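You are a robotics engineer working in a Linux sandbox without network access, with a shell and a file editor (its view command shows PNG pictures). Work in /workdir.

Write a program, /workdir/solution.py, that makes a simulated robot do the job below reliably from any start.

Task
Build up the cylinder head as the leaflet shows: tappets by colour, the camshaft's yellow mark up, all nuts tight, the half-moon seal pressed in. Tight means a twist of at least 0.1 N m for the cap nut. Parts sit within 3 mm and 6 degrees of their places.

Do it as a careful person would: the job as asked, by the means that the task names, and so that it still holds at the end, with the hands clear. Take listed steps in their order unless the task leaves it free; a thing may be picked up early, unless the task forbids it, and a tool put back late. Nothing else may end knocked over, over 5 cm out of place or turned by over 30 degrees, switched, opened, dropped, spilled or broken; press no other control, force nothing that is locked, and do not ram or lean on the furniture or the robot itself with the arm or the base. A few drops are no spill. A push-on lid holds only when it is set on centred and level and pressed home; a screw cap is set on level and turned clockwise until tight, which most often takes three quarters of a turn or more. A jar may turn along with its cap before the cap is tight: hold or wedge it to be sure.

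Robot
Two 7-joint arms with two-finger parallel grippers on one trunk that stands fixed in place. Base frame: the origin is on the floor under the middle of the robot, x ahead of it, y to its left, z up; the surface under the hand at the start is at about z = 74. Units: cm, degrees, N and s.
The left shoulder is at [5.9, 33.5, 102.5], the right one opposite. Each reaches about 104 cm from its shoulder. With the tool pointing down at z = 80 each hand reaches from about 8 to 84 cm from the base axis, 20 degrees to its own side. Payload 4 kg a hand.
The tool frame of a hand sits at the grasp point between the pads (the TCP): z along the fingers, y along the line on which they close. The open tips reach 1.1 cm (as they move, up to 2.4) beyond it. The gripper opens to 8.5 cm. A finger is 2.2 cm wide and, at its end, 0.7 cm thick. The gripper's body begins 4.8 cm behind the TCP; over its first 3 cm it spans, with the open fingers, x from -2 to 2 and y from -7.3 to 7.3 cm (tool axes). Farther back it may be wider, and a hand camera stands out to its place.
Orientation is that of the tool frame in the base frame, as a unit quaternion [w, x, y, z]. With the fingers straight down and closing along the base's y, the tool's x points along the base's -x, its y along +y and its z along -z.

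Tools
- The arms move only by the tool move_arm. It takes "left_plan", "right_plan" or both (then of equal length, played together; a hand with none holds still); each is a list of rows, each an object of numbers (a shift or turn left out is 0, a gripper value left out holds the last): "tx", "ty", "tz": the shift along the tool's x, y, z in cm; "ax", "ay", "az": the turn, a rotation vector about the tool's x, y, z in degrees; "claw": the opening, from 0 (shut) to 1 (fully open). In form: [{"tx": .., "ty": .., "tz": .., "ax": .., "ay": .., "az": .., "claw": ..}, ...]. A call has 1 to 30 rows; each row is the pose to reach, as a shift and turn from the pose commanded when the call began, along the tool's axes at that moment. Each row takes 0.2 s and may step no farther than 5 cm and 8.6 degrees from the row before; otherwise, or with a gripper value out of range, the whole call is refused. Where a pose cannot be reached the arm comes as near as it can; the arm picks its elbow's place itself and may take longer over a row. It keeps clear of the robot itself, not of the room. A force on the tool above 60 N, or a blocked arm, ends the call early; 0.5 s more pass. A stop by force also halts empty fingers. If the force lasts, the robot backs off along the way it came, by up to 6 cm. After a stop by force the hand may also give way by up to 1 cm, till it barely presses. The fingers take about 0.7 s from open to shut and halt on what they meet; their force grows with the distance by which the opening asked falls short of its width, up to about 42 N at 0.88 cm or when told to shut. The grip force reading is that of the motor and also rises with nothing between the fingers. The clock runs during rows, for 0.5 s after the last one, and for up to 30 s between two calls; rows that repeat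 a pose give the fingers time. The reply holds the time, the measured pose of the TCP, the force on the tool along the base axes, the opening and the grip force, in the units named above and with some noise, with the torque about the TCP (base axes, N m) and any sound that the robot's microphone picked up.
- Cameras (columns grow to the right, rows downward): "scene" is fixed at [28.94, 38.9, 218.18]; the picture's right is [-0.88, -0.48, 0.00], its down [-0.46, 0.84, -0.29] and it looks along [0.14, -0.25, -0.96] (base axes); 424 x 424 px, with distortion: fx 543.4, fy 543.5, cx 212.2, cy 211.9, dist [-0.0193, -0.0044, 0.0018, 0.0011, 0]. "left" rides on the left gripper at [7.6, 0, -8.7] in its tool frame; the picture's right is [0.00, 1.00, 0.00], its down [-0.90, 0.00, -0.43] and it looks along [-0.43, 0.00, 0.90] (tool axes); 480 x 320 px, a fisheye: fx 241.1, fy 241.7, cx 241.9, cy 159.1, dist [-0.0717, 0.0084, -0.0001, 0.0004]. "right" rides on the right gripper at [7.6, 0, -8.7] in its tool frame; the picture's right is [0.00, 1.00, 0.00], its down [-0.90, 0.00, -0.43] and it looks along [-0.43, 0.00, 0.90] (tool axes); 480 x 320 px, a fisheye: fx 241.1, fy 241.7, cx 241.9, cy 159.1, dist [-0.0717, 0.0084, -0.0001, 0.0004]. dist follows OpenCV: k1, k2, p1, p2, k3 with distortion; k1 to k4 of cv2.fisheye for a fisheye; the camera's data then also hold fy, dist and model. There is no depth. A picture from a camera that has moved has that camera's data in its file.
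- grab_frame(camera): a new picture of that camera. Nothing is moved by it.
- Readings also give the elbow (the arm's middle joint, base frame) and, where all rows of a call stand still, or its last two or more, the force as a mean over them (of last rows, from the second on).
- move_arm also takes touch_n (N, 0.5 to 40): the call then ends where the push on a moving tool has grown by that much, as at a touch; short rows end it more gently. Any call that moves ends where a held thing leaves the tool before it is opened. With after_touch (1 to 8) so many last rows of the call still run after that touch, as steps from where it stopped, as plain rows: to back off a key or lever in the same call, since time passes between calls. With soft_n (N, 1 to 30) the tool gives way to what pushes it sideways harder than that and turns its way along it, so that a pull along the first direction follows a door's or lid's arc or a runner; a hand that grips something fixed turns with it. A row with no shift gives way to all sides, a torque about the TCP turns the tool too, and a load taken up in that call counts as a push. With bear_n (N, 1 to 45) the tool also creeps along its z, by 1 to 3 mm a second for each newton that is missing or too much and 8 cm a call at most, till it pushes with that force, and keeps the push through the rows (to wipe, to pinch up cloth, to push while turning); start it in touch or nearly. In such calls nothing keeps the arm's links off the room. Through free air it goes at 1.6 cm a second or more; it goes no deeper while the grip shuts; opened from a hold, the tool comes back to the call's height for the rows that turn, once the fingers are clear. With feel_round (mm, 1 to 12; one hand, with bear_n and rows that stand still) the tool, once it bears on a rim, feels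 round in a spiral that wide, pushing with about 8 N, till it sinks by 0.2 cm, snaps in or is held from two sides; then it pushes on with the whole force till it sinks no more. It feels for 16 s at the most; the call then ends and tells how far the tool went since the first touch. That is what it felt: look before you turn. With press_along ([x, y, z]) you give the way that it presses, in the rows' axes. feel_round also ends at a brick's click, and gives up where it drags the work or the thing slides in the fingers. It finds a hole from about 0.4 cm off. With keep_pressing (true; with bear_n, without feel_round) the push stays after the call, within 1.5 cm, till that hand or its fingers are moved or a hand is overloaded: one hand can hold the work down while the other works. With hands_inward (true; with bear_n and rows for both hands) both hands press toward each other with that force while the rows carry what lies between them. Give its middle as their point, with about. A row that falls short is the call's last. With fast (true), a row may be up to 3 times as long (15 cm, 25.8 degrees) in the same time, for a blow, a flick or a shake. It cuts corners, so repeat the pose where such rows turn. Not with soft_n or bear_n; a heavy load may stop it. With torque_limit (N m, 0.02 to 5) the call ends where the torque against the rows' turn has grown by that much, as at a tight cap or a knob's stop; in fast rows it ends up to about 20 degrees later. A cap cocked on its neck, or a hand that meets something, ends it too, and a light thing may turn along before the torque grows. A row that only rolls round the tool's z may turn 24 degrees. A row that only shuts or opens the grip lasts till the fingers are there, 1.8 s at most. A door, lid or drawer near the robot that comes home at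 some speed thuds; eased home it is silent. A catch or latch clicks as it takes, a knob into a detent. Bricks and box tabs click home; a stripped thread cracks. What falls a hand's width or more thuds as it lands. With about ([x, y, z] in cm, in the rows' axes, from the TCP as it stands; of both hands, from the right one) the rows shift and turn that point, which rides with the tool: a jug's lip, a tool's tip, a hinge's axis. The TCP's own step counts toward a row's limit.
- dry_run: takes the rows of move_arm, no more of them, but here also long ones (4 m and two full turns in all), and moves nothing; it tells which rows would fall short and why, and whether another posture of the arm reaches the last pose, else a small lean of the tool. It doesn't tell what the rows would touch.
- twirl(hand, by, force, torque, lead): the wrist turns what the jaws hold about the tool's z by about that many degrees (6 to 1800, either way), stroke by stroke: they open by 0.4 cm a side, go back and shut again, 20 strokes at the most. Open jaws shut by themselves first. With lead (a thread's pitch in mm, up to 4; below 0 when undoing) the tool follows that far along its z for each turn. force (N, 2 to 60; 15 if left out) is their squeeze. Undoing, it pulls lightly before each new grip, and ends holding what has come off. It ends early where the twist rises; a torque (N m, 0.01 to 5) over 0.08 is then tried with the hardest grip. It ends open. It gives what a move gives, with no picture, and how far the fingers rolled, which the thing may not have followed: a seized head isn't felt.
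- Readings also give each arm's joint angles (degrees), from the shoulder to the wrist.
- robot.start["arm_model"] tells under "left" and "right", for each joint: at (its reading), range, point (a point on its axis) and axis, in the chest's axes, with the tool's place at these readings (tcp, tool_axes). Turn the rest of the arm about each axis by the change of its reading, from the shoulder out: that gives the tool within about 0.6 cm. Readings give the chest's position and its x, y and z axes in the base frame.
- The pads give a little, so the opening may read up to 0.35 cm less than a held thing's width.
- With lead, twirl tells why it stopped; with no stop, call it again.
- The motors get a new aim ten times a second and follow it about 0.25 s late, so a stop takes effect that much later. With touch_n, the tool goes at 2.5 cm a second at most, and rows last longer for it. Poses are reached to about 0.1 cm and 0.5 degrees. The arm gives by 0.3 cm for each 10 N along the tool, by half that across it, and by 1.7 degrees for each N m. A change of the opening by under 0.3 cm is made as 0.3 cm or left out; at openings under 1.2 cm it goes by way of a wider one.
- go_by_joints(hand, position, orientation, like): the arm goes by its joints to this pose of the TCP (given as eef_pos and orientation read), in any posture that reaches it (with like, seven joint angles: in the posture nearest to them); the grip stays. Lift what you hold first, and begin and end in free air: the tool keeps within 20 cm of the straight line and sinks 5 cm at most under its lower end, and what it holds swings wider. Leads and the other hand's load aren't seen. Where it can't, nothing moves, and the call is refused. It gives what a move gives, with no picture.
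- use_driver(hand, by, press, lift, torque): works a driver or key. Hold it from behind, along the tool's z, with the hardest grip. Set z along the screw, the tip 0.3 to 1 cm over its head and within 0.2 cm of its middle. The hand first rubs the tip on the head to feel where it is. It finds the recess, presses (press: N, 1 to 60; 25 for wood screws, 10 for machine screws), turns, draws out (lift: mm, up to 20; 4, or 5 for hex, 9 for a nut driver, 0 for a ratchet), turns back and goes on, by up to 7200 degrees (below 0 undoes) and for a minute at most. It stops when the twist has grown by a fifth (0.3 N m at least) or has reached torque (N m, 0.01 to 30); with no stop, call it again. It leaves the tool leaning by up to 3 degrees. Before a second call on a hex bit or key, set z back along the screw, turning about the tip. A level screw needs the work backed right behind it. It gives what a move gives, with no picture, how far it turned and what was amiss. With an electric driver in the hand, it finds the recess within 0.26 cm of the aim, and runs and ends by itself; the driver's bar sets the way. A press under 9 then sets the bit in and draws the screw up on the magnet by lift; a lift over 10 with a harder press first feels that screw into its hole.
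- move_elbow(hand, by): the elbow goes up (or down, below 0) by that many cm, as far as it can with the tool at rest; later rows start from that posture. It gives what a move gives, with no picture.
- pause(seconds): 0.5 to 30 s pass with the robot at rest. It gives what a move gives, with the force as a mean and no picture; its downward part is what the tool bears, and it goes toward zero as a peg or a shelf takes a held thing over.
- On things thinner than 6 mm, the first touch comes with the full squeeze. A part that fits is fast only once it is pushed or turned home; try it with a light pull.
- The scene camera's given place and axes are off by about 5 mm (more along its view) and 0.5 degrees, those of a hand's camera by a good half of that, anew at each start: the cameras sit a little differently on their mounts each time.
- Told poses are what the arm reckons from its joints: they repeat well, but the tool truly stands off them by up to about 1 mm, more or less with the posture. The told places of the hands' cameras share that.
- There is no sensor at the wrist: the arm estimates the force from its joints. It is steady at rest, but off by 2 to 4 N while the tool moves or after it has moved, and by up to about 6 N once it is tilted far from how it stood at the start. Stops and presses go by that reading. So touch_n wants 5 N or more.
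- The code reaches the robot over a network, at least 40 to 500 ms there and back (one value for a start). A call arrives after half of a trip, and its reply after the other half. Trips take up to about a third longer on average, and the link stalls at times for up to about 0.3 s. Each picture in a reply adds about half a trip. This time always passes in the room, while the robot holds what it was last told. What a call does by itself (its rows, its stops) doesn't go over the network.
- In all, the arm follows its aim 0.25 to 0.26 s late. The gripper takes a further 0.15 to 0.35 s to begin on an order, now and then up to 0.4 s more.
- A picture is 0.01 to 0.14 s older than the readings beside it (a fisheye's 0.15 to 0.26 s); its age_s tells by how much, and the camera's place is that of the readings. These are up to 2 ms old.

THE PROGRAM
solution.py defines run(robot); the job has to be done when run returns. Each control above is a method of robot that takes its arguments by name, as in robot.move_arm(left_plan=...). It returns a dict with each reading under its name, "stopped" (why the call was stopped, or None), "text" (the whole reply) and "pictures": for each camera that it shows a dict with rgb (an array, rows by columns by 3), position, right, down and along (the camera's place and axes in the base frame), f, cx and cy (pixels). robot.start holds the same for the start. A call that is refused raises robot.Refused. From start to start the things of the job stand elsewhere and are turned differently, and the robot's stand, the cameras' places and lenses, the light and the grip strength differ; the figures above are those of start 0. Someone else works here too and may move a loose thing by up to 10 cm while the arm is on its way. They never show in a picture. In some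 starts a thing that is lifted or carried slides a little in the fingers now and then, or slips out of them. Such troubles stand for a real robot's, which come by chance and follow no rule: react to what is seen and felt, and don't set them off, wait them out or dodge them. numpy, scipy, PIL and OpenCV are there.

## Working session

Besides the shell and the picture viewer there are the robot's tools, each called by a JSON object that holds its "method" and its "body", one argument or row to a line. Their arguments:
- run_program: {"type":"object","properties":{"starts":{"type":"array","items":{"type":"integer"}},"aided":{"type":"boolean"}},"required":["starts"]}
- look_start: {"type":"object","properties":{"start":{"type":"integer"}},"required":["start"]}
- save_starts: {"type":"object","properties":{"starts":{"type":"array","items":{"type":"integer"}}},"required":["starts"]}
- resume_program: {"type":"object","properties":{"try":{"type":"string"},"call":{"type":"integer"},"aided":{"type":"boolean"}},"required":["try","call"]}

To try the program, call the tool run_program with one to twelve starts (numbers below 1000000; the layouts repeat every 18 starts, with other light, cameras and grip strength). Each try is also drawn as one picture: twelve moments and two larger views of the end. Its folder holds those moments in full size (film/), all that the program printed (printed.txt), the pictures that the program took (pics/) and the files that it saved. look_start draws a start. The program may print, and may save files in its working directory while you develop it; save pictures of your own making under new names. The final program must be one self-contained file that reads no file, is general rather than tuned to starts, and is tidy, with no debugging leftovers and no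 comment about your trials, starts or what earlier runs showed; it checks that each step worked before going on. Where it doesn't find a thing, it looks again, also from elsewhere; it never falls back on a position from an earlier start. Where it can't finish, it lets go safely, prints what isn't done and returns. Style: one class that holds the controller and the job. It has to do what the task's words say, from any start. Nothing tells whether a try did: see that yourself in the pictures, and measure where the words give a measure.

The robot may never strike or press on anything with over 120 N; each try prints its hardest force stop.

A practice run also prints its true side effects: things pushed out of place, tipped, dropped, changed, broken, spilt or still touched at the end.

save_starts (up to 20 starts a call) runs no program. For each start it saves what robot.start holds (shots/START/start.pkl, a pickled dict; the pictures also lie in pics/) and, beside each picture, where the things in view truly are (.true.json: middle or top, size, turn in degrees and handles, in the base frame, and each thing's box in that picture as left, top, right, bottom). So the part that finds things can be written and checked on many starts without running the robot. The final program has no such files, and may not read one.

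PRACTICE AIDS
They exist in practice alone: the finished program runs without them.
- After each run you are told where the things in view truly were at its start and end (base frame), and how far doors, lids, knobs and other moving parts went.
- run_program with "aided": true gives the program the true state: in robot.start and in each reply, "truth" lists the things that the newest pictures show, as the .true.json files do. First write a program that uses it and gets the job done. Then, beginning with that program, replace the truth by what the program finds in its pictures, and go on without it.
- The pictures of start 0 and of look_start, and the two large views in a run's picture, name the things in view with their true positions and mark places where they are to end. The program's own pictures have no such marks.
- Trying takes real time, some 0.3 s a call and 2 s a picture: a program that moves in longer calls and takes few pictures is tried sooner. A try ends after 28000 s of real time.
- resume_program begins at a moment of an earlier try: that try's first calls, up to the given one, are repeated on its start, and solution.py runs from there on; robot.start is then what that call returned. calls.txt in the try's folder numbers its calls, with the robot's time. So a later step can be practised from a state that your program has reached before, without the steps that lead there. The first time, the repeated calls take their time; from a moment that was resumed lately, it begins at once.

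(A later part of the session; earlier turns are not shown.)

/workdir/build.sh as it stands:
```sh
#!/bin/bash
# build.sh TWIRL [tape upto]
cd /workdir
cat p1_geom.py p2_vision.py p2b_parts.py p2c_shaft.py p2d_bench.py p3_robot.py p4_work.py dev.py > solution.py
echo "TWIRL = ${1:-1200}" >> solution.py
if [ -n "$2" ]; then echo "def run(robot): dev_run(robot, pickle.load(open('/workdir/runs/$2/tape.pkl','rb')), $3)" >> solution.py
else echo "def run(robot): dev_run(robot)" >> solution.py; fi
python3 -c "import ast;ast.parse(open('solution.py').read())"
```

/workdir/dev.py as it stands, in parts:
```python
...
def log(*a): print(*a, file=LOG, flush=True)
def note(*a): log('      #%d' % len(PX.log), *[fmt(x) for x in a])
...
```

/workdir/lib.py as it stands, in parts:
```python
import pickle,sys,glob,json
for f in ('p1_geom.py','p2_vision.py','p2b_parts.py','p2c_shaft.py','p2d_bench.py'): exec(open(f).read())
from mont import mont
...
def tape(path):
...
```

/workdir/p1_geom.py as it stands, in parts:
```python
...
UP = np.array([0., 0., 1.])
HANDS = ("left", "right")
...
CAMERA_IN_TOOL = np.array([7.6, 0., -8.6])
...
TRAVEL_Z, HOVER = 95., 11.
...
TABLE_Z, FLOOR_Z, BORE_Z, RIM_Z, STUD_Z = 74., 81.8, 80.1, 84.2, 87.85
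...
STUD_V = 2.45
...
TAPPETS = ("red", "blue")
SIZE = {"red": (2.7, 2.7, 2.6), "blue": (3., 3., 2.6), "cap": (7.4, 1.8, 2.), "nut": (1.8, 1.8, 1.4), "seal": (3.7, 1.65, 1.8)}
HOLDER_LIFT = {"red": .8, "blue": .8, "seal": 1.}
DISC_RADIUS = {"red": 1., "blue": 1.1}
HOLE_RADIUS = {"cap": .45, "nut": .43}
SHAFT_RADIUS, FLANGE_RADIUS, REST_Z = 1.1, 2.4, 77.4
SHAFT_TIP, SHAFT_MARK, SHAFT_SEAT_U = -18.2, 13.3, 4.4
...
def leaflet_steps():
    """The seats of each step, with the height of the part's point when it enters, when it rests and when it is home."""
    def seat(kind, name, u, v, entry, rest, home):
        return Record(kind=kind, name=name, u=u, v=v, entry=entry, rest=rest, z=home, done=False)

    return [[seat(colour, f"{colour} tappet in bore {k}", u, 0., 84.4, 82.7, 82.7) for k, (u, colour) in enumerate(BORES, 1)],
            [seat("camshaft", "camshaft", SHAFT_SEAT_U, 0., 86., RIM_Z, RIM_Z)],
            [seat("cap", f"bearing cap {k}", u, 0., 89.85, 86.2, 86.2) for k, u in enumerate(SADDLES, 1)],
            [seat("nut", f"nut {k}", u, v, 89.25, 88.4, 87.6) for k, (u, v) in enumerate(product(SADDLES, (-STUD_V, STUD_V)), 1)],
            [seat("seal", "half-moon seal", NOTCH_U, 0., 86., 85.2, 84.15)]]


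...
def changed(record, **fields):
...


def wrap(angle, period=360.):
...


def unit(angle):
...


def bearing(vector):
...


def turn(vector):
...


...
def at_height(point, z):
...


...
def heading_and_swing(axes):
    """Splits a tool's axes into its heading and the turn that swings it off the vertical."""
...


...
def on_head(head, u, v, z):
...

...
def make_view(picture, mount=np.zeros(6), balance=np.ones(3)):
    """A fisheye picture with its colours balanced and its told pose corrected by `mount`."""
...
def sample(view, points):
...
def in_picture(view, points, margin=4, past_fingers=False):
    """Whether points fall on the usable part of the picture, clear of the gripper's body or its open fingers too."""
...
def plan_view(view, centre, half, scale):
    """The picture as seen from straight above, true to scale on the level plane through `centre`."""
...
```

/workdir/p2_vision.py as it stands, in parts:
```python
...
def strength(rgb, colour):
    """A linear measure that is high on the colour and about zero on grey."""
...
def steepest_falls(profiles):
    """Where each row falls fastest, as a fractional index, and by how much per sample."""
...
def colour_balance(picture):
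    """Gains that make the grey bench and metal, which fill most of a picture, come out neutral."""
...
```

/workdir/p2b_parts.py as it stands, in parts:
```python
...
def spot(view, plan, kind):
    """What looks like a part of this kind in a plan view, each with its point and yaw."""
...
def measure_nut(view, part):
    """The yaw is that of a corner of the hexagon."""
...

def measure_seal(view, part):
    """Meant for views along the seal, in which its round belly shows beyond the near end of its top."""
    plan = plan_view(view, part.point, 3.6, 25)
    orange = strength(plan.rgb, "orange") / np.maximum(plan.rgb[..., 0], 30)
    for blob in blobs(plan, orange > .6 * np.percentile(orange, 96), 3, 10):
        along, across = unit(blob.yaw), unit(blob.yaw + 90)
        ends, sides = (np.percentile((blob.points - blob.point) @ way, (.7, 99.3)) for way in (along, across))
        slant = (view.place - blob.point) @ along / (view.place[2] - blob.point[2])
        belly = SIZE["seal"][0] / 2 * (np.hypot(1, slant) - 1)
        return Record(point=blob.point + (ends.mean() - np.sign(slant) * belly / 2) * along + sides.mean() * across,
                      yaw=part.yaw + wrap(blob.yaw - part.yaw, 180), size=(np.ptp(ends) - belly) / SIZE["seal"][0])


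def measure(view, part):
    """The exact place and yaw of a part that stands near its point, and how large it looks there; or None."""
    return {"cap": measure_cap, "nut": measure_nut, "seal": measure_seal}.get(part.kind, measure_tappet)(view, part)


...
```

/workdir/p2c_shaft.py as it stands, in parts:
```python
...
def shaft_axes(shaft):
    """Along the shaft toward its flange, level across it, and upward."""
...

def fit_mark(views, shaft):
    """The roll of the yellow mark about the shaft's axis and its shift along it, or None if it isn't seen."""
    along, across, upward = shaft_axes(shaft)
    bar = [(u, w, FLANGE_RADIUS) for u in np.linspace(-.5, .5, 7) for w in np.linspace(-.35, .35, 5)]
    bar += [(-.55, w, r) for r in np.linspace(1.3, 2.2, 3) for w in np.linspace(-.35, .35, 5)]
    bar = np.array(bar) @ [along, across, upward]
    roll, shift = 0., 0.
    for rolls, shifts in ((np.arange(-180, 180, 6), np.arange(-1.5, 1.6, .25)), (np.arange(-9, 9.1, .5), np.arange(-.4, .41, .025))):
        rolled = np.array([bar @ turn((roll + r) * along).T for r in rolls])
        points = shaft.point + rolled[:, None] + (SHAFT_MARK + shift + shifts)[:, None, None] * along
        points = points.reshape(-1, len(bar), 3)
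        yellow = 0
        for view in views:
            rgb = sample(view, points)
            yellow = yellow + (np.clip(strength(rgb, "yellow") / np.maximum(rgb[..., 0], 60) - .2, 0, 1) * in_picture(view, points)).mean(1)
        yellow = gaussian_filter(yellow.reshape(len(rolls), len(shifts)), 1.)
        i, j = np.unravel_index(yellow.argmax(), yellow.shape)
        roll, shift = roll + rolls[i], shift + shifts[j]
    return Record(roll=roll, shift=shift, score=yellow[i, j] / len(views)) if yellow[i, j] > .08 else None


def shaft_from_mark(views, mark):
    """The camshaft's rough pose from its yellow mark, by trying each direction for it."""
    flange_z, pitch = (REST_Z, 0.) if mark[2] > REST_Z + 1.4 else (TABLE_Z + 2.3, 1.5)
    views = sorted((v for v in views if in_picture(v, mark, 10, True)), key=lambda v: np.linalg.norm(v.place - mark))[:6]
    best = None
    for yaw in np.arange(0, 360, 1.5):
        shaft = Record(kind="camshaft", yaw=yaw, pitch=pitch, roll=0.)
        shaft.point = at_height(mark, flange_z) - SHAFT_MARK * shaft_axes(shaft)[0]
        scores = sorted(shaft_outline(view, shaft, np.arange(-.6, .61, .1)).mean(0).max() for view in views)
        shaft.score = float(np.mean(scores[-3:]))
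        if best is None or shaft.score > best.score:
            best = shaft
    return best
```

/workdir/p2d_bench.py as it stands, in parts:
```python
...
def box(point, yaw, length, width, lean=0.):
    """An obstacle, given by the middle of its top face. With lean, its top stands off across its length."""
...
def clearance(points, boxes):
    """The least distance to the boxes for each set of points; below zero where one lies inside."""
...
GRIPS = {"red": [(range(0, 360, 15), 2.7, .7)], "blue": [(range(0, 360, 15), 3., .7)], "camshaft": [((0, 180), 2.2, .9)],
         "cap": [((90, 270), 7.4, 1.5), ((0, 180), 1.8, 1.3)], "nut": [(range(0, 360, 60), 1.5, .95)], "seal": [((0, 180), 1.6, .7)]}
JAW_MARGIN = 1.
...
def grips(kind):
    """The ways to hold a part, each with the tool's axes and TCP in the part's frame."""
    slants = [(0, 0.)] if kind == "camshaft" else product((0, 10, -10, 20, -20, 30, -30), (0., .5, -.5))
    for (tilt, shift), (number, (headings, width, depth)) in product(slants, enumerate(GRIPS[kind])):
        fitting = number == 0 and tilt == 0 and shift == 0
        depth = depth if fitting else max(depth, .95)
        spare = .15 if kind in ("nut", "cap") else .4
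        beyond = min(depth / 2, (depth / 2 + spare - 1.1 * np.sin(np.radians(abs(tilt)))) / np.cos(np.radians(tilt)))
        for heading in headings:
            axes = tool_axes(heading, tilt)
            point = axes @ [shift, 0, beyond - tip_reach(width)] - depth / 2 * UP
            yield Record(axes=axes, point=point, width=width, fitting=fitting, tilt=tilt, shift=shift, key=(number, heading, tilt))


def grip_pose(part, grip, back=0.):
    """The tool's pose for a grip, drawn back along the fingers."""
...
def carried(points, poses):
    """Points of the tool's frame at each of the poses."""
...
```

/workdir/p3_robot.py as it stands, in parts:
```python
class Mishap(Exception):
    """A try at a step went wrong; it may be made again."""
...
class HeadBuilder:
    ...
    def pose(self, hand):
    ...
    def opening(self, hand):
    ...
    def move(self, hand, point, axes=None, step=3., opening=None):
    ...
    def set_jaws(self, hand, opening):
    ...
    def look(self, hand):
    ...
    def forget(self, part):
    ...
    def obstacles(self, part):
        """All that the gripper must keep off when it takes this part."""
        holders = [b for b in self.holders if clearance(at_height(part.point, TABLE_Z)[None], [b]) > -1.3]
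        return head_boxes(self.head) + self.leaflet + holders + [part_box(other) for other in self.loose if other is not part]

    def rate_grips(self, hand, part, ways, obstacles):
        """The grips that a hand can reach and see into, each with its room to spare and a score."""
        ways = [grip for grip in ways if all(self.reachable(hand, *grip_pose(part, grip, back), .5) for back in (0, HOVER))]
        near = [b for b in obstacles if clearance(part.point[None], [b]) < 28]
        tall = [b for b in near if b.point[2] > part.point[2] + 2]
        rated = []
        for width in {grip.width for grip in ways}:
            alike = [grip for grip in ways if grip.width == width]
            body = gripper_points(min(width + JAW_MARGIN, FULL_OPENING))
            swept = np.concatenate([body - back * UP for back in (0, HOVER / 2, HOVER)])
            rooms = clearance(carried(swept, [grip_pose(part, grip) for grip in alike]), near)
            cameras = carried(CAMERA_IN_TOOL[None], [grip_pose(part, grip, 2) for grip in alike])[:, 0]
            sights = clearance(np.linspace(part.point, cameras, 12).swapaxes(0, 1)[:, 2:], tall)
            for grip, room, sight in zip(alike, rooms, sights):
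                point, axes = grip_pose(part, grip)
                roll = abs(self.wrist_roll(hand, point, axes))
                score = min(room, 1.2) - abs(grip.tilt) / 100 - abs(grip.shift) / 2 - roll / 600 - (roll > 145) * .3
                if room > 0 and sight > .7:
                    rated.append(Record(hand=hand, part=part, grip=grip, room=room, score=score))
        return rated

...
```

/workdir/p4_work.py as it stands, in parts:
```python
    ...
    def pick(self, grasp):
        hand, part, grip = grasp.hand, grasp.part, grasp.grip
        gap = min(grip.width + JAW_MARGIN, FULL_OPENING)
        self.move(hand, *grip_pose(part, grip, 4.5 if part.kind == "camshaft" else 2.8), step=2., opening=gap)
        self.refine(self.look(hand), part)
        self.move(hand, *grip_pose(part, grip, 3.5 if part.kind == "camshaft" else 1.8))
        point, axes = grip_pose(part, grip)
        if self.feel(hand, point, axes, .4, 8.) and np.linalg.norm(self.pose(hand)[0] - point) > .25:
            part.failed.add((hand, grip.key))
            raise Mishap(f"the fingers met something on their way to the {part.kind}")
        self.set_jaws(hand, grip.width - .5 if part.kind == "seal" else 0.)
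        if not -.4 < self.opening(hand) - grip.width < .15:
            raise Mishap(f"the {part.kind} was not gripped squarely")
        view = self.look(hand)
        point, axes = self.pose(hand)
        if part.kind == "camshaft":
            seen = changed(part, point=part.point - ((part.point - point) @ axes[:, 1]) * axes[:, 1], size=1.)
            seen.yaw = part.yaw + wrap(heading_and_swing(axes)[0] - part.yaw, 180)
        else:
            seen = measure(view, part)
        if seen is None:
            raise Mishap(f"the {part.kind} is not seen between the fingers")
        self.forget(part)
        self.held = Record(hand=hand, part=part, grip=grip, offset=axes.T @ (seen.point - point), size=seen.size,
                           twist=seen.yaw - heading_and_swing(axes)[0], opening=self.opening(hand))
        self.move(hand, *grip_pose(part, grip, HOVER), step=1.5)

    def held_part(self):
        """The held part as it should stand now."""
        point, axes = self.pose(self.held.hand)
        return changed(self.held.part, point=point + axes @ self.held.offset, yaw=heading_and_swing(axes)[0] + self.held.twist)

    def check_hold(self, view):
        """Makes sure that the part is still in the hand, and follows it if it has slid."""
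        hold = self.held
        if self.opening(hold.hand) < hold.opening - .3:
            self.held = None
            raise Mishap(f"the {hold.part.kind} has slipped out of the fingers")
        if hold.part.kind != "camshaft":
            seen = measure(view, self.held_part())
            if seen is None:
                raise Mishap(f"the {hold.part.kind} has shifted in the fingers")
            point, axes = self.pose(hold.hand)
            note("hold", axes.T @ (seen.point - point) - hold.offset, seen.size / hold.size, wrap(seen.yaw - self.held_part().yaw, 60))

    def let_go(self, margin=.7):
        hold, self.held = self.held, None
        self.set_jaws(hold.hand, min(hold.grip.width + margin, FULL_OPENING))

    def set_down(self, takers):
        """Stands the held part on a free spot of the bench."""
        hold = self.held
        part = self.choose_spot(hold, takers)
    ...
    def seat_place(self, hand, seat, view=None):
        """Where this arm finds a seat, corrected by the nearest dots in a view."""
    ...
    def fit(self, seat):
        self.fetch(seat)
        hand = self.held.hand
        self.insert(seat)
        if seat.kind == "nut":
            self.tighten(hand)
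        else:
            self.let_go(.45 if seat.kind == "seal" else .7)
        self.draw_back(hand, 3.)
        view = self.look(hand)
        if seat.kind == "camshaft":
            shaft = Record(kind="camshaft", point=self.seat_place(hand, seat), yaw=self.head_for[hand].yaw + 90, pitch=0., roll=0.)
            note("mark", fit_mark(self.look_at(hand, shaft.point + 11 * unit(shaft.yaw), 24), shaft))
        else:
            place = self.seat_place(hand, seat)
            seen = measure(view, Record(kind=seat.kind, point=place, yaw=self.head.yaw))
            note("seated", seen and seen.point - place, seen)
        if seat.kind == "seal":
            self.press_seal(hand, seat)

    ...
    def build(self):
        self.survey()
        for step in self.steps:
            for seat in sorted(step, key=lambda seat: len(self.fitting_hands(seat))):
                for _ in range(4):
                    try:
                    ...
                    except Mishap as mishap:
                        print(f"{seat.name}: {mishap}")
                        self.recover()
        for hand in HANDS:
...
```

View /workdir/v/m.png

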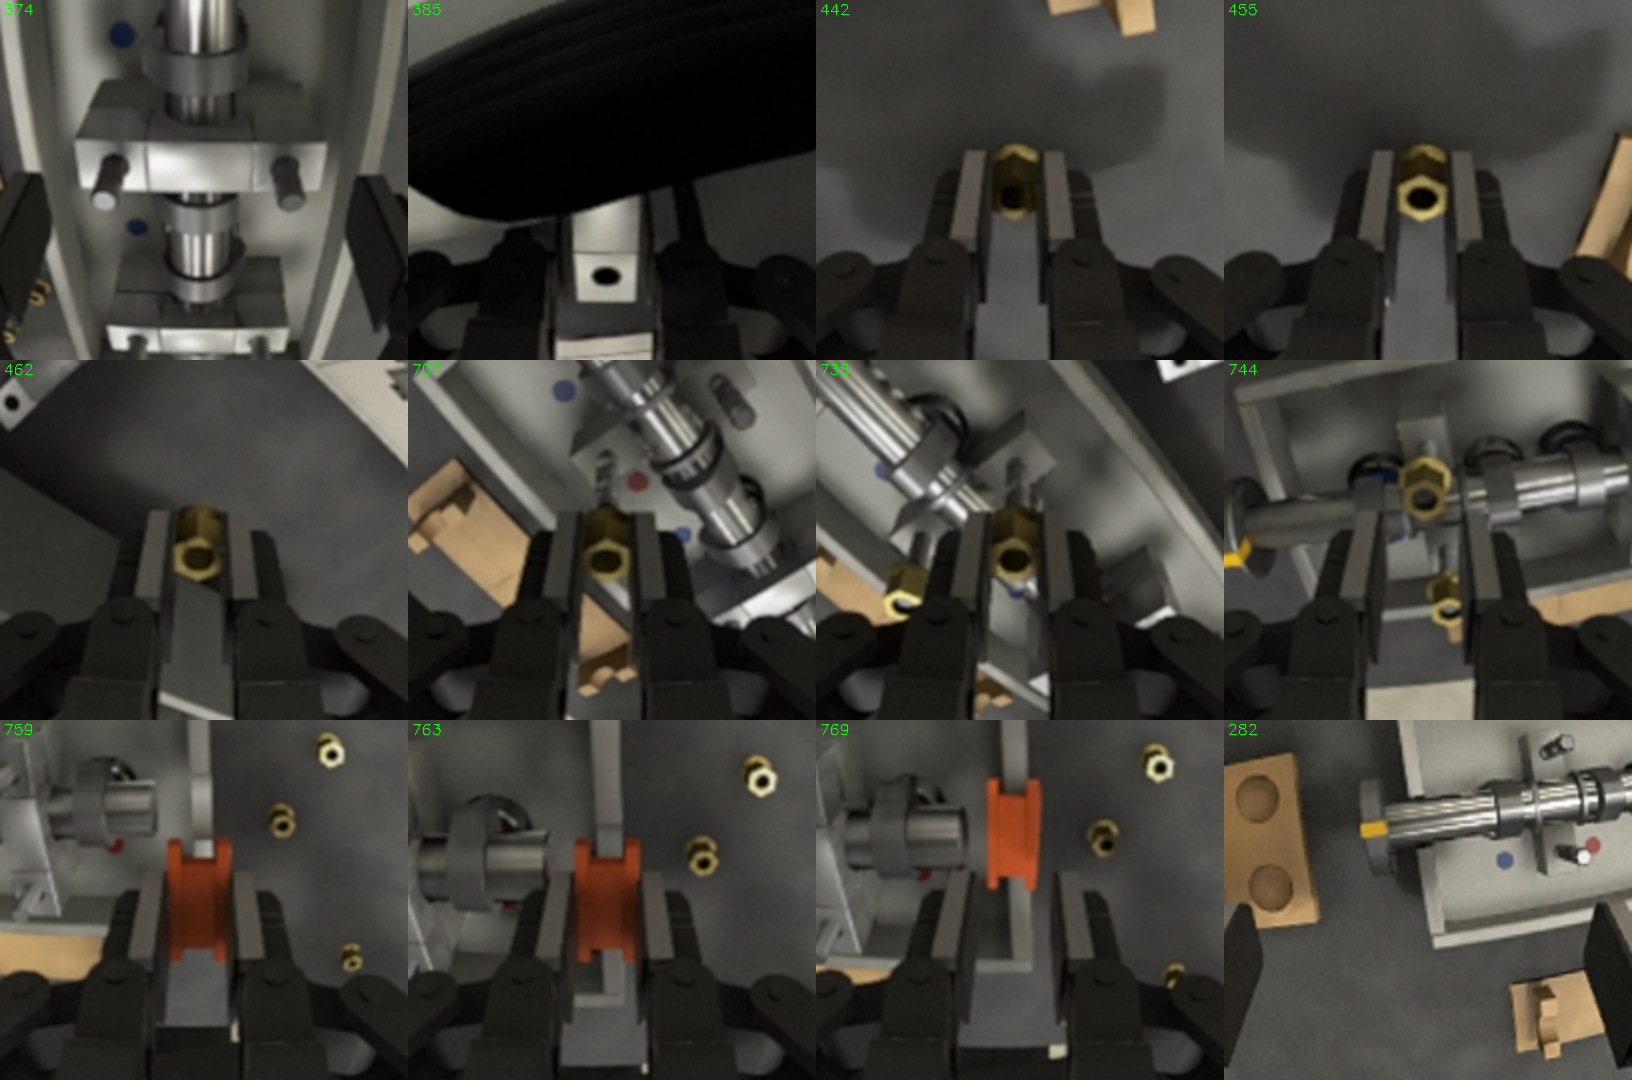

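```bash
cd /workdir && python3 - <<'EOF'
s=open('p2b_parts.py').read()
a=s.index('def measure_seal'); b=s.index('def measure(view')
s=s[:a]+'''def edge_offsets(view, points, way, colour, reach=.5):
    """How far from each point, along `way`, a colour ends, and how sharply."""
    steps = np.linspace(-reach, reach, 21)
    index, fall = steepest_falls(strength(sample(view, np.asarray(points)[:, None] + steps[:, None] * way), colour))
    return np.interp(index, np.arange(len(steps)), steps), fall


def measure_held_nut(view, part):
    """Between the fingers a nut's hole shows badly, so this goes by its top's far corner and its flange's near edge."""
    toward = unit(part.yaw + 60 * round(wrap(bearing(view.place - part.point) - part.yaw) / 60))
    sideways = np.outer((-.15, 0, .15), np.cross(UP, toward))
    far, far_fall = edge_offsets(view, part.point - .77 * toward + sideways, -toward, "brass")
    near, near_fall = edge_offsets(view, part.point + .87 * toward - 1.35 * UP + sideways, toward, "brass")
    if min(np.median(far_fall), np.median(near_fall)) > 1:
        far, near = np.median(far), np.median(near)
        return Record(point=part.point + (near - far) / 2 * toward, yaw=part.yaw, size=1 + (near + far) / 2.4)


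def measure_seal(view, part):
    """Goes by the long edge of the seal's top that is farther from the camera, as its belly shows on the near side."""
    length, width, _ = SIZE["seal"]
    point, yaw = part.point, part.yaw
    for reach in (1., .6, .3):
        along, across = unit(yaw), unit(yaw + 90)
        slant = (view.place - point) / (view.place[2] - point[2])
        away = -across if slant @ across > 0 else across
        stations = np.linspace(-1.3, 1.3, 9)
        offsets, fall = edge_offsets(view, point + width / 2 * away + np.outer(stations, along), away, "orange", reach)
        slope, shift = np.polyfit(stations, offsets, 1, w=fall.clip(.01))
        point, yaw = point + shift * away, yaw + np.degrees(np.arctan(slope)) * (away @ across)
        ends = [edge_offsets(view, [point + .65 * away + side * length / 2 * unit(yaw)], side * unit(yaw), "orange", reach)[0][0]
                for side in (-1, 1)]
        belly = length / 2 * (np.hypot(1, slant @ along) - 1)
        point = point + (ends[1] - ends[0] - np.sign(slant @ along) * belly) / 2 * unit(yaw)
    size = 1 + (sum(ends) - belly) / length
    if np.median(fall) > 1.5 and np.std(offsets) < .06 and abs(size - 1) < .12:
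        return Record(point=point, yaw=yaw, size=size)


'''+s[b:]
open('p2b_parts.py','w').write(s)

s=open('p2c_shaft.py').read()
a=s.index('def fit_mark'); b=s.index('def shaft_from_mark')
s=s[:a]+'''def fit_mark(views, shaft):
    """The roll of the yellow mark about the shaft's axis and its shift along it, or None if it isn't seen."""
    along, across, upward = shaft_axes(shaft)
    bar = [(u, w, FLANGE_RADIUS) for u in np.linspace(-.5, .5, 7) for w in np.linspace(-.35, .35, 5)]
    bar += [(-.55, w, r) for r in np.linspace(1.3, 2.2, 3) for w in np.linspace(-.35, .35, 5)]
    bar = np.array(bar) @ [along, across, upward]
    roll, shift = 0., 0.
    for rolls, shifts in ((np.arange(-108, 109, 6), np.arange(-1.5, 1.6, .25)), (np.arange(-9, 9.1, .5), np.arange(-.4, .41, .025))):
        rolled = np.array([bar @ turn((roll + r) * along).T for r in rolls])
        points = shaft.point + rolled[:, None] + (SHAFT_MARK + shift + shifts)[:, None, None] * along
        points = points.reshape(-1, len(bar), 3)
        yellow = 0
        for view in views:
            rgb = sample(view, points)
            yellow = yellow + (np.clip(strength(rgb, "yellow") / np.maximum(rgb[..., 0], 60) - .2, 0, 1) * in_picture(view, points)).mean(1)
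        yellow = gaussian_filter(yellow.reshape(len(rolls), len(shifts)), 1.)
        i, j = np.unravel_index(yellow.argmax(), yellow.shape)
        roll, shift = roll + rolls[i], shift + shifts[j]
    return Record(roll=roll, shift=shift, score=yellow[i, j] / len(views)) if yellow[i, j] > .08 else None


'''+s[b:]
open('p2c_shaft.py','w').write(s)
s=open('p1_geom.py').read()
s=s.replace('DISC_RADIUS = {"red": 1., "blue": 1.1}','DISC_RADIUS = {"red": .95, "blue": 1.1}').replace('"nut": .43}','"nut": .4}')
open('p1_geom.py','w').write(s)
EOF
cat >> lib.py <<'EOF'
import re,ast
class Run:
    def __init__(s,path):
        s.T=tape(path); s.log=open(f'runs/{path}/log.txt').read()
        F=re.findall(r'fit_mount \[\] -> \[(\[.*?\]),\{origin=(\[.*?\]) yaw=(.*?)\},(.*?)\]',s.log); F=[f for f in F if float(f[3])<.6]
        s.mount={h:np.array(ast.literal_eval(f[0])) for h,f in zip(('right','left'),F)}
        s.head={h:Record(origin=np.array(ast.literal_eval(f[1])),yaw=float(f[2])) for h,f in zip(('right','left'),F)}
        s.bal={h:colour_balance(s.T[0]['pictures'][h]) for h in HANDS}
    def at(s,n):
        while s.T[n][0]!='grab_frame': n-=1
        h=s.T[n][1]['camera']; r=s.T[n-1][2]; w,x,y,z=r[h+'_orientation']
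        return Record(n=n,hand=h,view=make_view(s.T[n][2]['pictures'][h],s.mount[h],s.bal[h]),point=np.array(r[h+'_eef_pos']),axes=Rotation.from_quat([x,y,z,w]).as_matrix(),opening=r[h+'_opening'],grip=r[h+'_gripper_force'],head=s.head[h])
    def frames(s,a=80,b=99999): return [s.at(n) for n in range(a,min(b,len(s.T))) if s.T[n][0]=='grab_frame']
EOF
cat > a16.py <<'EOF'
exec(open('lib.py').read())
R=Run('010_start0')
for f in R.frames(430,745):
    if f.opening<1.5:
        p=Record(kind='nut',point=f.point+f.axes@[0,0,1.51],yaw=heading_and_swing(f.axes)[0])
        a,b=measure_nut(f.view,p),measure_held_nut(f.view,p)
        print(f.n,a and (f.axes.T@(a.point-f.point))[:2],b and ((f.axes.T@(b.point-f.point))[0].round(2),b.size.round(2)),end=' | ')
print()
for f in R.frames(746,764):
    p=Record(kind='seal',point=f.point+f.axes@[0,0,1.75] if f.opening<2 else None,yaw=heading_and_swing(f.axes)[0])
    if p.point is None:
        b=spot(f.view,plan_view(f.view,at_height(f.point,75.8),8,10),'seal')[0]; p.point=b.point; p.yaw=b.yaw
    m=measure_seal(f.view,p); print(f.n,m and (m.point,f.axes.T@(m.point-f.point),round(wrap(m.yaw-heading_and_swing(f.axes)[0],180),1),round(m.yaw,1),round(m.size,2)))
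for f in R.frames(1,78):
    for b in spot(f.view,plan_view(f.view,at_height(f.view.place,75.8),30,8),'seal'):
        m=measure_seal(f.view,b); print(f.n,np.round(f.view.place-b.point),m and (m.point,round(m.yaw%180,1),round(m.size,2)))
f=R.at(283); sh=Record(point=on_head(f.head,4.4,0,84.2),yaw=f.head.yaw+90,pitch=0); print(fit_mark([f.view],sh), f.view.place-sh.point)
EOF
python3 a16.py | sed 's/np.float64//g;s/array//g'
```

```text
442 None ((0.09), (0.96)) | 455 [0.04 0.03] ((0.07), (0.97)) | 459 [0.03 0.04] ((0.09), (0.95)) | 462 [0.06 0.02] ((0.1), (1.0)) | 478 [0.03 0.04] ((0.05), (0.96)) | 482 None ((0.08), (0.96)) | 485 [0.03 0.05] ((0.04), (1.0)) | 501 None ((-0.13), (0.97)) | 514 None ((0.01), (0.98)) | 527 None ((0.08), (0.97)) | 540 None ((0.01), (0.97)) | 553 None ((-0.09), (0.99)) | 566 None ((0.0), (0.98)) | 579 None ((-0.05), (0.98)) | 592 None ((0.06), (0.97)) | 605 None ((0.03), (0.97)) | 618 [-0.09  0.05] ((-0.06), (0.96)) | 622 None ((-0.05), (0.96)) | 625 [-0.09  0.04] ((-0.07), (0.96)) | 642 [0.02 0.06] ((0.04), (0.97)) | 646 None ((0.03), (0.97)) | 649 [-0.01  0.03] ((0.01), (0.98)) | 666 None ((-0.1), (0.98)) | 679 [-0.03  0.07] ((0.01), (0.98)) | 683 None ((0.06), (0.98)) | 686 [-0.    0.03] ((0.03), (0.98)) | 703 [-0.05  0.05] ((-0.03), (0.96)) | 707 [-0.04  0.07] ((0.01), (0.98)) | 711 [-0.06  0.05] ((-0.04), (0.97)) | 730 [0.01 0.02] ((0.01), (0.99)) | 734 [-0.03  0.05] ((0.02), (0.98)) | 738 [0.02 0.05] ((0.06), (0.97)) | 
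747 (([ 53.31, -52.28,  75.8 ]), ([-0.01,  0.06, 12.73]), (0.7), (164.6), (1.02))
750 (([ 53.23, -52.28,  75.8 ]), ([-0.06,  0.02,  4.56]), (-1.0), (164.2), (0.97))
755 (([ 53.16, -52.38,  75.81]), ([-0.03,  0.06,  1.75]), (0.0), (-14.7), (0.9))
759 (([ 51.35, -19.35,  90.91]), ([-0.03,  0.1 ,  1.75]), (0.3), (-16.7), (0.91))
763 (([ 51.29, -19.24,  86.44]), ([-0.07,  0.07,  1.75]), (0.2), (-16.8), (0.91))
12 [10. 21. 40.] None
15 [ 8.  2. 40.] None
18 [-1. -6. 36.] (([ 53.48, -52.28,  75.8 ]), (165.1), (1.02))
21 [ 2. 25. 36.] None
46 [-20.   4.  40.] None
49 [-15.  29.  40.] None
namespace(roll=(2.0), shift=(0.12500000000000022), score=np.float32(0.30320534)) [ 3.11 10.42 23.6 ]
```

```bash
cd /workdir && python3 - <<'EOF'
s=open('p2b_parts.py').read()
s=s.replace("part.point - .77 * toward","part.point - .71 * toward")
s=s.replace('''        belly = length / 2 * (np.hypot(1, slant @ along) - 1)
        point = point + (ends[1] - ends[0] - np.sign(slant @ along) * belly) / 2 * unit(yaw)
    size = 1 + (sum(ends) - belly) / length
''','''        point = point + (ends[1] - ends[0]) / 2 * unit(yaw)
    size = 1 + sum(ends) / length
''').replace('''        slant = (view.place - point) / (view.place[2] - point[2])
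        away = -across if slant @ across > 0 else across
''','''        away = -across if (view.place - point) @ across > 0 else across
''')
open('p2b_parts.py','w').write(s)
s=open('p1_geom.py').read()
s=s.replace('"seal": (3.7, 1.65, 1.8)','"seal": (3.7, 1.6, 1.8)').replace("NOTCH_U, 0., 86., 85.2, 84.15","NOTCH_U, 0., 85.3, 84.6, 84.15")
open('p1_geom.py','w').write(s)
s=open('p2d_bench.py').read()
s=s.replace('''"seal": [((0, 180), 1.6, .7)]}''','''
         "seal": [((90, 270), 3.7, .4), ((0, 180), 1.6, .95)]}''').replace(", \n",",\n")
s=s.replace("        depth = depth if fitting else max(depth, .95)\n","        depth += .25 if kind in TAPPETS and not fitting else 0\n")
open('p2d_bench.py','w').write(s)
s=open('p3_robot.py').read()
s=s.replace('''        holders = [b for b in self.holders if clearance(at_height(part.point, TABLE_Z)[None], [b]) > -1.3]
''','''        holders = [b for b in self.holders if clearance(at_height(part.point, TABLE_Z)[None], [b]) > -1.3]
        if part.kind == "seal" and len(holders) < len(self.holders):
            holders.append(box(part.point - .1 * UP, part.yaw, 5.5, .4))
''')
open('p3_robot.py','w').write(s)
s=open('p4_work.py').read()
a=s.index("        view = self.look(hand)\n        point, axes = self.pose(hand)\n        if part.kind"); b=s.index("    def let_go")
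s=s[:a]+'''        view = self.look(hand)
        point, axes = self.pose(hand)
        offset = axes.T @ (part.point - point) * [1, 0, 1]
        self.forget(part)
        self.held = Record(hand=hand, part=part, grip=grip, offset=offset, twist=-grip.key[1], opening=self.opening(hand), size=1.)
        seen = self.see_held(view) if grip.fitting else None
        if seen:
            note("grip", axes.T @ (seen.point - point) - offset, seen.size, wrap(seen.yaw - self.held_part().yaw, 60), self.opening(hand))
            self.held.offset, self.held.size = axes.T @ (seen.point - point), seen.size
        self.move(hand, *grip_pose(part, grip, HOVER), step=1.5)

    def held_part(self):
        """The held part as it should stand now."""
        point, axes = self.pose(self.held.hand)
        return changed(self.held.part, point=point + axes @ self.held.offset, yaw=heading_and_swing(axes)[0] + self.held.twist)

    def see_held(self, view):
        part = self.held_part()
        if part.kind == "camshaft":
            return changed(part, size=1.)
        return measure_held_nut(view, part) if part.kind == "nut" else measure(view, part)

    def check_hold(self, view):
        """Makes sure that the part is still in the hand, and follows it if it has slid."""
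        hold = self.held
        if self.opening(hold.hand) < hold.opening - .3:
            self.held = None
            raise Mishap(f"the {hold.part.kind} has slipped out of the fingers")
        seen = self.see_held(view)
        point, axes = self.pose(hold.hand)
        if seen is None:
            note("HOLD unseen")
            if hold.grip.fitting:
                raise Mishap(f"the {hold.part.kind} has shifted in the fingers")
            return
        slide = axes.T @ (seen.point - point) - hold.offset
        note("HOLD" if np.linalg.norm(slide) > .1 else "hold", slide, seen.size / hold.size, wrap(seen.yaw - self.held_part().yaw, 60), self.opening(hold.hand))

'''+s[b:]
s=s.replace('''self.set_jaws(hand, grip.width - .5 if part.kind == "seal" else 0.)''','''self.set_jaws(hand, grip.width - .5 if part.kind == "seal" else 0.)''')
s=s.replace('''self.let_go(.45 if seat.kind == "seal" else .7)''','''self.let_go()''')
s=s.replace('''        else:
            place = self.seat_place(hand, seat)
            seen = measure''','''        elif seat.kind not in ("cap", "nut"):
            place = self.seat_place(hand, seat)
            seen = measure''')
open('p4_work.py','w').write(s)
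s=open('p3_robot.py').read()
s=s.replace('''            cameras = carried(CAMERA_IN_TOOL[None], [grip_pose(part, grip, 2) for grip in alike])[:, 0]
            sights = clearance(np.linspace(part.point, cameras, 12).swapaxes(0, 1)[:, 2:], tall)
''','''            cameras = carried(CAMERA_IN_TOOL[None], [grip_pose(part, grip, 2) for grip in alike])[:, 0]
            ends = [part.point + side * (STUD_V if part.kind == "cap" else 0) * unit(part.yaw) for side in (-1, 1)]
            sights = clearance(np.concatenate([np.linspace(end, cameras, 12)[2:] for end in ends]).swapaxes(0, 1), tall)
''')
open('p3_robot.py','w').write(s)
s=open('p4_work.py').read()
s=s.replace('''                        print(f"{seat.name}: {mishap}")
''','''                        note("MISHAP", seat.name, mishap)
''')
open('p4_work.py','w').write(s)
EOF
./build.sh 60; cat > brief.sh <<'EOF'
#!/bin/bash
# brief.sh NNN : the notable lines of a batch
for d in /workdir/runs/$1_start*; do echo "== $(basename $d) $(tail -1 $d/log.txt) relays $(grep -c choose_spot $d/log.txt)"
grep -e MISHAP -e HOLD -e blocked -e '!! call' -e Error -e Trouble -e ' mark ' -e 'seal touch' -e NOTE $d/log.txt | sed -e 's/   */ /' | cut -c1-${2:-170} | head -${3:-14}; done
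EOF
chmod +x brief.sh
```

```text
(no output)
```

{"method": "run_program", "body": {
  "starts": [1,2,3,4]
}}

```text
start 1: the program ran to its end; ended at 379 s after 274 calls; force stops 0; side effects: ch cam is still touched; picture: runs/011_start1/film.png
truly, at the start (base frame, cm): inlet tappet middle [49.1, 33.1, 76.1], turned -80.0 degrees; exhaust tappet middle [41.8, 37.4, 76.1], turned -80.0 degrees; inlet tappet middle [43.8, 26.5, 76.1], turned -80.0 degrees; exhaust tappet middle [65.8, 28.8, 75.3], turned -137.0 degrees; inlet tappet middle [52.7, 20.1, 75.3], turned 24.0 degrees; exhaust tappet middle [42.8, 32.0, 76.1], turned -80.0 degrees; camshaft middle [35.6, -0.1, 77.4], turned -80.0 degrees; bearing cap middle [76.4, -38.3, 75.0], turned 103.0 degrees; bearing cap middle [44.9, -44.9, 75.0], turned 106.0 degrees; bearing cap middle [54.8, -20.0, 75.0], turned 18.0 degrees; cap nut middle [58.9, -16.7, 74.7], turned -157.0 degrees; cap nut middle [40.5, -24.4, 74.7], turned -129.0 degrees; cap nut middle [50.0, -25.2, 74.7], turned -67.0 degrees; cap nut middle [47.2, -32.7, 74.7], turned 105.0 degrees; cap nut middle [42.3, -32.8, 74.7], turned -89.0 degrees; cap nut middle [53.8, -34.6, 74.7], turned -147.0 degrees
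truly, at the end (base frame, cm): inlet tappet middle [51.3, 3.1, 81.4], turned -164.0 degrees; exhaust tappet middle [53.8, -10.6, 81.4], turned -172.0 degrees; inlet tappet middle [52.9, -5.5, 81.4], turned -151.0 degrees; exhaust tappet middle [52.2, -2.0, 81.4], turned 150.0 degrees; inlet tappet middle [49.7, 11.8, 81.4], turned -149.0 degrees; exhaust tappet middle [50.6, 6.7, 81.4], turned -152.0 degrees; camshaft middle [51.3, 2.8, 96.5], turned -80.0 degrees; bearing cap middle [76.4, -38.3, 75.0], turned 103.0 degrees; bearing cap middle [44.9, -44.9, 75.0], turned 106.0 degrees; bearing cap middle [54.8, -20.0, 75.0], turned 18.0 degrees; cap nut middle [58.9, -16.7, 74.7], turned -157.0 degrees; cap nut middle [40.5, -24.4, 74.7], turned -129.0 degrees; cap nut middle [50.0, -25.2, 74.7], turned -67.0 degrees; cap nut middle [47.2, -32.7, 74.7], turned 105.0 degrees; cap nut middle [42.3, -32.8, 74.7], turned -89.0 degrees; cap nut middle [53.8, -34.6, 74.7], turned -147.0 degrees
 line 1141, in set_down
    part = self.choose_spot(hold, takers)
  File "solution.py", line 1339, in g
    try: r = f(*a, **k)
             ~^^^^^^^^^
  File "solution.py", line 1038, in choose_spot
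    worth = np.minimum(room, 4 + SIZE[hold.part.kind][0] / 2) - np.linalg.norm(spots - self.pose(hold.hand)[0], axis=1) / 40
                                 ~~~~^^^^^^^^^^^^^^^^
KeyError: 'camshaft'

start 2: the program ran to its end; ended at 1099 s after 787 calls; force stops 0; side effects: none; picture: runs/011_start2/film.png
truly, at the start (base frame, cm): inlet tappet middle [86.7, 22.5, 75.3], turned -53.0 degrees; exhaust tappet middle [63.7, 45.4, 75.3], turned -32.0 degrees; inlet tappet middle [63.1, 23.3, 76.1], turned -98.0 degrees; exhaust tappet middle [85.8, 41.2, 75.3], turned 84.0 degrees; inlet tappet middle [69.4, 22.4, 76.1], turned -98.0 degrees; exhaust tappet middle [63.9, 28.5, 76.1], turned -95.0 degrees; camshaft middle [47.1, 0.4, 77.4], turned -98.0 degrees; bearing cap middle [67.0, -26.0, 75.0], turned -90.0 degrees; bearing cap middle [69.1, -37.8, 75.0], turned 7.0 degrees; bearing cap middle [38.9, -38.3, 75.0], turned -7.0 degrees; cap nut middle [58.6, -21.7, 74.7], turned -95.0 degrees; cap nut middle [43.1, -22.6, 74.7], turned 117.0 degrees; cap nut middle [60.8, -29.8, 74.7], turned -131.0 degrees; cap nut middle [48.1, -20.8, 74.7], turned 105.0 degrees; cap nut middle [48.9, -37.0, 74.7], turned -141.0 degrees; cap nut middle [50.3, -45.4, 74.7], turned -90.0 degrees
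truly, at the end (base frame, cm): inlet tappet middle [64.2, 7.4, 81.4], turned 179.0 degrees; camshaft middle [62.9, -1.7, 84.2], turned -98.0 degrees; bearing cap middle [62.6, -3.8, 85.2], turned -98.0 degrees; bearing cap middle [63.8, 4.8, 85.2], turned 83.0 degrees; bearing cap middle [61.5, -12.6, 85.2], turned 83.0 degrees; cap nut middle [65.1, -4.2, 87.6], turned 57.0 degrees; cap nut middle [59.0, -12.3, 87.6], turned 172.0 degrees; cap nut middle [66.3, 4.5, 87.6], turned 124.0 degrees; cap nut middle [63.9, -12.9, 87.6], turned 170.0 degrees; cap nut middle [60.2, -3.6, 87.6], turned -122.0 degrees; half-moon seal middle [60.6, -19.4, 83.2], turned 82.0 degrees

start 3: the program ran to its end; ended at 841 s after 618 calls; force stops 0; side effects: none; picture: runs/011_start3/film.png
truly, at the start (base frame, cm): inlet tappet middle [82.8, 33.3, 75.3], turned 111.0 degrees; exhaust tappet middle [64.1, 52.7, 75.3], turned -114.0 degrees; inlet tappet middle [55.2, 28.1, 76.1], turned -92.0 degrees; exhaust tappet middle [76.9, 45.3, 75.3], turned 94.0 degrees; inlet tappet middle [61.6, 27.9, 76.1], turned -92.0 degrees; exhaust tappet middle [55.4, 33.6, 76.1], turned -92.0 degrees; camshaft middle [41.3, 3.9, 77.4], turned -92.0 degrees; bearing cap middle [59.3, -30.9, 75.0], turned -36.0 degrees; bearing cap middle [68.3, 5.9, 75.0], turned 75.0 degrees; bearing cap middle [71.8, -25.0, 75.0], turned 149.0 degrees; cap nut middle [49.0, -20.3, 74.7], turned -143.0 degrees; cap nut middle [40.9, -14.9, 74.7], turned -91.0 degrees; cap nut middle [58.1, -18.5, 74.7], turned -53.0 degrees; cap nut middle [41.1, -21.0, 74.7], turned -27.0 degrees; cap nut middle [36.4, -31.4, 74.7], turned 103.0 degrees; cap nut middle [42.8, -40.4, 74.7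], turned -19.0 degrees
truly, at the end (base frame, cm): inlet tappet middle [57.3, 3.6, 81.4], turned 26.0 degrees; exhaust tappet middle [56.8, -10.4, 81.4], turned 137.0 degrees; inlet tappet middle [57.0, -5.2, 81.4], turned -151.0 degrees; exhaust tappet middle [57.5, 7.2, 81.4], turned -12.0 degrees; exhaust tappet middle [57.1, -1.6, 81.4], turned 180.0 degrees; camshaft middle [57.3, 3.2, 84.2], turned -92.0 degrees; bearing cap middle [57.2, 1.0, 85.2], turned 88.0 degrees; bearing cap middle [57.6, 9.8, 85.2], turned 88.0 degrees; bearing cap middle [56.9, -7.8, 85.2], turned -92.0 degrees; cap nut middle [60.1, 9.7, 87.6], turned -114.0 degrees; cap nut middle [55.1, 9.9, 87.6], turned 12.0 degrees; cap nut middle [59.3, -7.9, 87.6], turned -64.0 degrees; cap nut middle [54.3, -7.7, 87.6], turned 58.0 degrees; cap nut middle [54.7, 1.1, 87.6], turned -54.0 degrees; half-moon seal middle [56.6, -14.6, 83.2], turned -93.0 degrees

start 4: the program ran to its end; ended at 94 s after 56 calls; force stops 0; side effects: none; picture: runs/011_start4/film.png
truly, at the start (base frame, cm): inlet tappet middle [64.6, 34.9, 75.3], turned 156.0 degrees; exhaust tappet middle [48.9, 42.0, 75.3], turned -152.0 degrees; inlet tappet middle [47.6, 24.2, 76.1], turned -88.0 degrees; exhaust tappet middle [50.3, 47.5, 75.3], turned -76.0 degrees; inlet tappet middle [67.3, 12.6, 75.3], turned -125.0 degrees; exhaust tappet middle [47.1, 29.7, 76.1], turned -84.0 degrees; camshaft middle [37.4, -1.7, 77.4], turned -84.0 degrees; bearing cap middle [69.4, -10.9, 75.0], turned 14.0 degrees; bearing cap middle [65.8, 1.9, 75.0], turned 142.0 degrees; bearing cap middle [63.0, -19.8, 75.0], turned -38.0 degrees; cap nut middle [46.3, -21.6, 74.7], turned -33.0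 degrees; cap nut middle [38.2, -20.4, 74.7], turned 77.0 degrees; cap nut middle [49.9, -34.6, 74.7], turned -50.0 degrees; cap nut middle [37.6, -35.0, 74.7], turned -45.0 degrees; cap nut middle [66.5, -34.8, 74.7], turned -19.0 degrees; cap nut middle [54.0, -52.1, 74.7], turned -16.0 degrees
truly, at the end (base frame, cm): inlet tappet middle [64.6, 34.9, 75.3], turned 156.0 degrees; exhaust tappet middle [48.9, 42.0, 75.3], turned -152.0 degrees; inlet tappet middle [47.6, 24.2, 76.1], turned -88.0 degrees; exhaust tappet middle [50.3, 47.5, 75.3], turned -76.0 degrees; inlet tappet middle [67.3, 12.6, 75.3], turned -125.0 degrees; exhaust tappet middle [47.1, 29.7, 76.1], turned -84.0 degrees; camshaft middle [37.4, -1.7, 77.4], turned -84.0 degrees; bearing cap middle [69.4, -10.9, 75.0], turned 14.0 degrees; bearing cap middle [65.8, 1.9, 75.0], turned 142.0 degrees; bearing cap middle [63.0, -19.8, 75.0], turned -38.0 degrees; cap nut middle [46.3, -21.6, 74.7], turned -33.0 degrees; cap nut middle [38.2, -20.4, 74.7], turned 77.0 degrees; cap nut middle [49.9, -34.6, 74.7], turned -50.0 degrees; cap nut middle [37.6, -35.0, 74.7], turned -45.0 degrees; cap nut middle [66.5, -34.8, 74.7], turned -19.0 degrees; cap nut middle [54.0, -52.1, 74.7], turned -16.0 degrees
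py", line 914, in survey
    views = [view for hand in ("right", "left") for view in self.calibrate(hand, self.overview(hand))]
                                                            ~~~~~~~~~~~~~~^^^^^^^^^^^^^^^^^^^^^^^^^^^
  File "solution.py", line 909, in calibrate
    raise Trouble(f"the {hand} camera could not be calibrated")
<run_path>.Trouble: the right camera could not be calibrated
```

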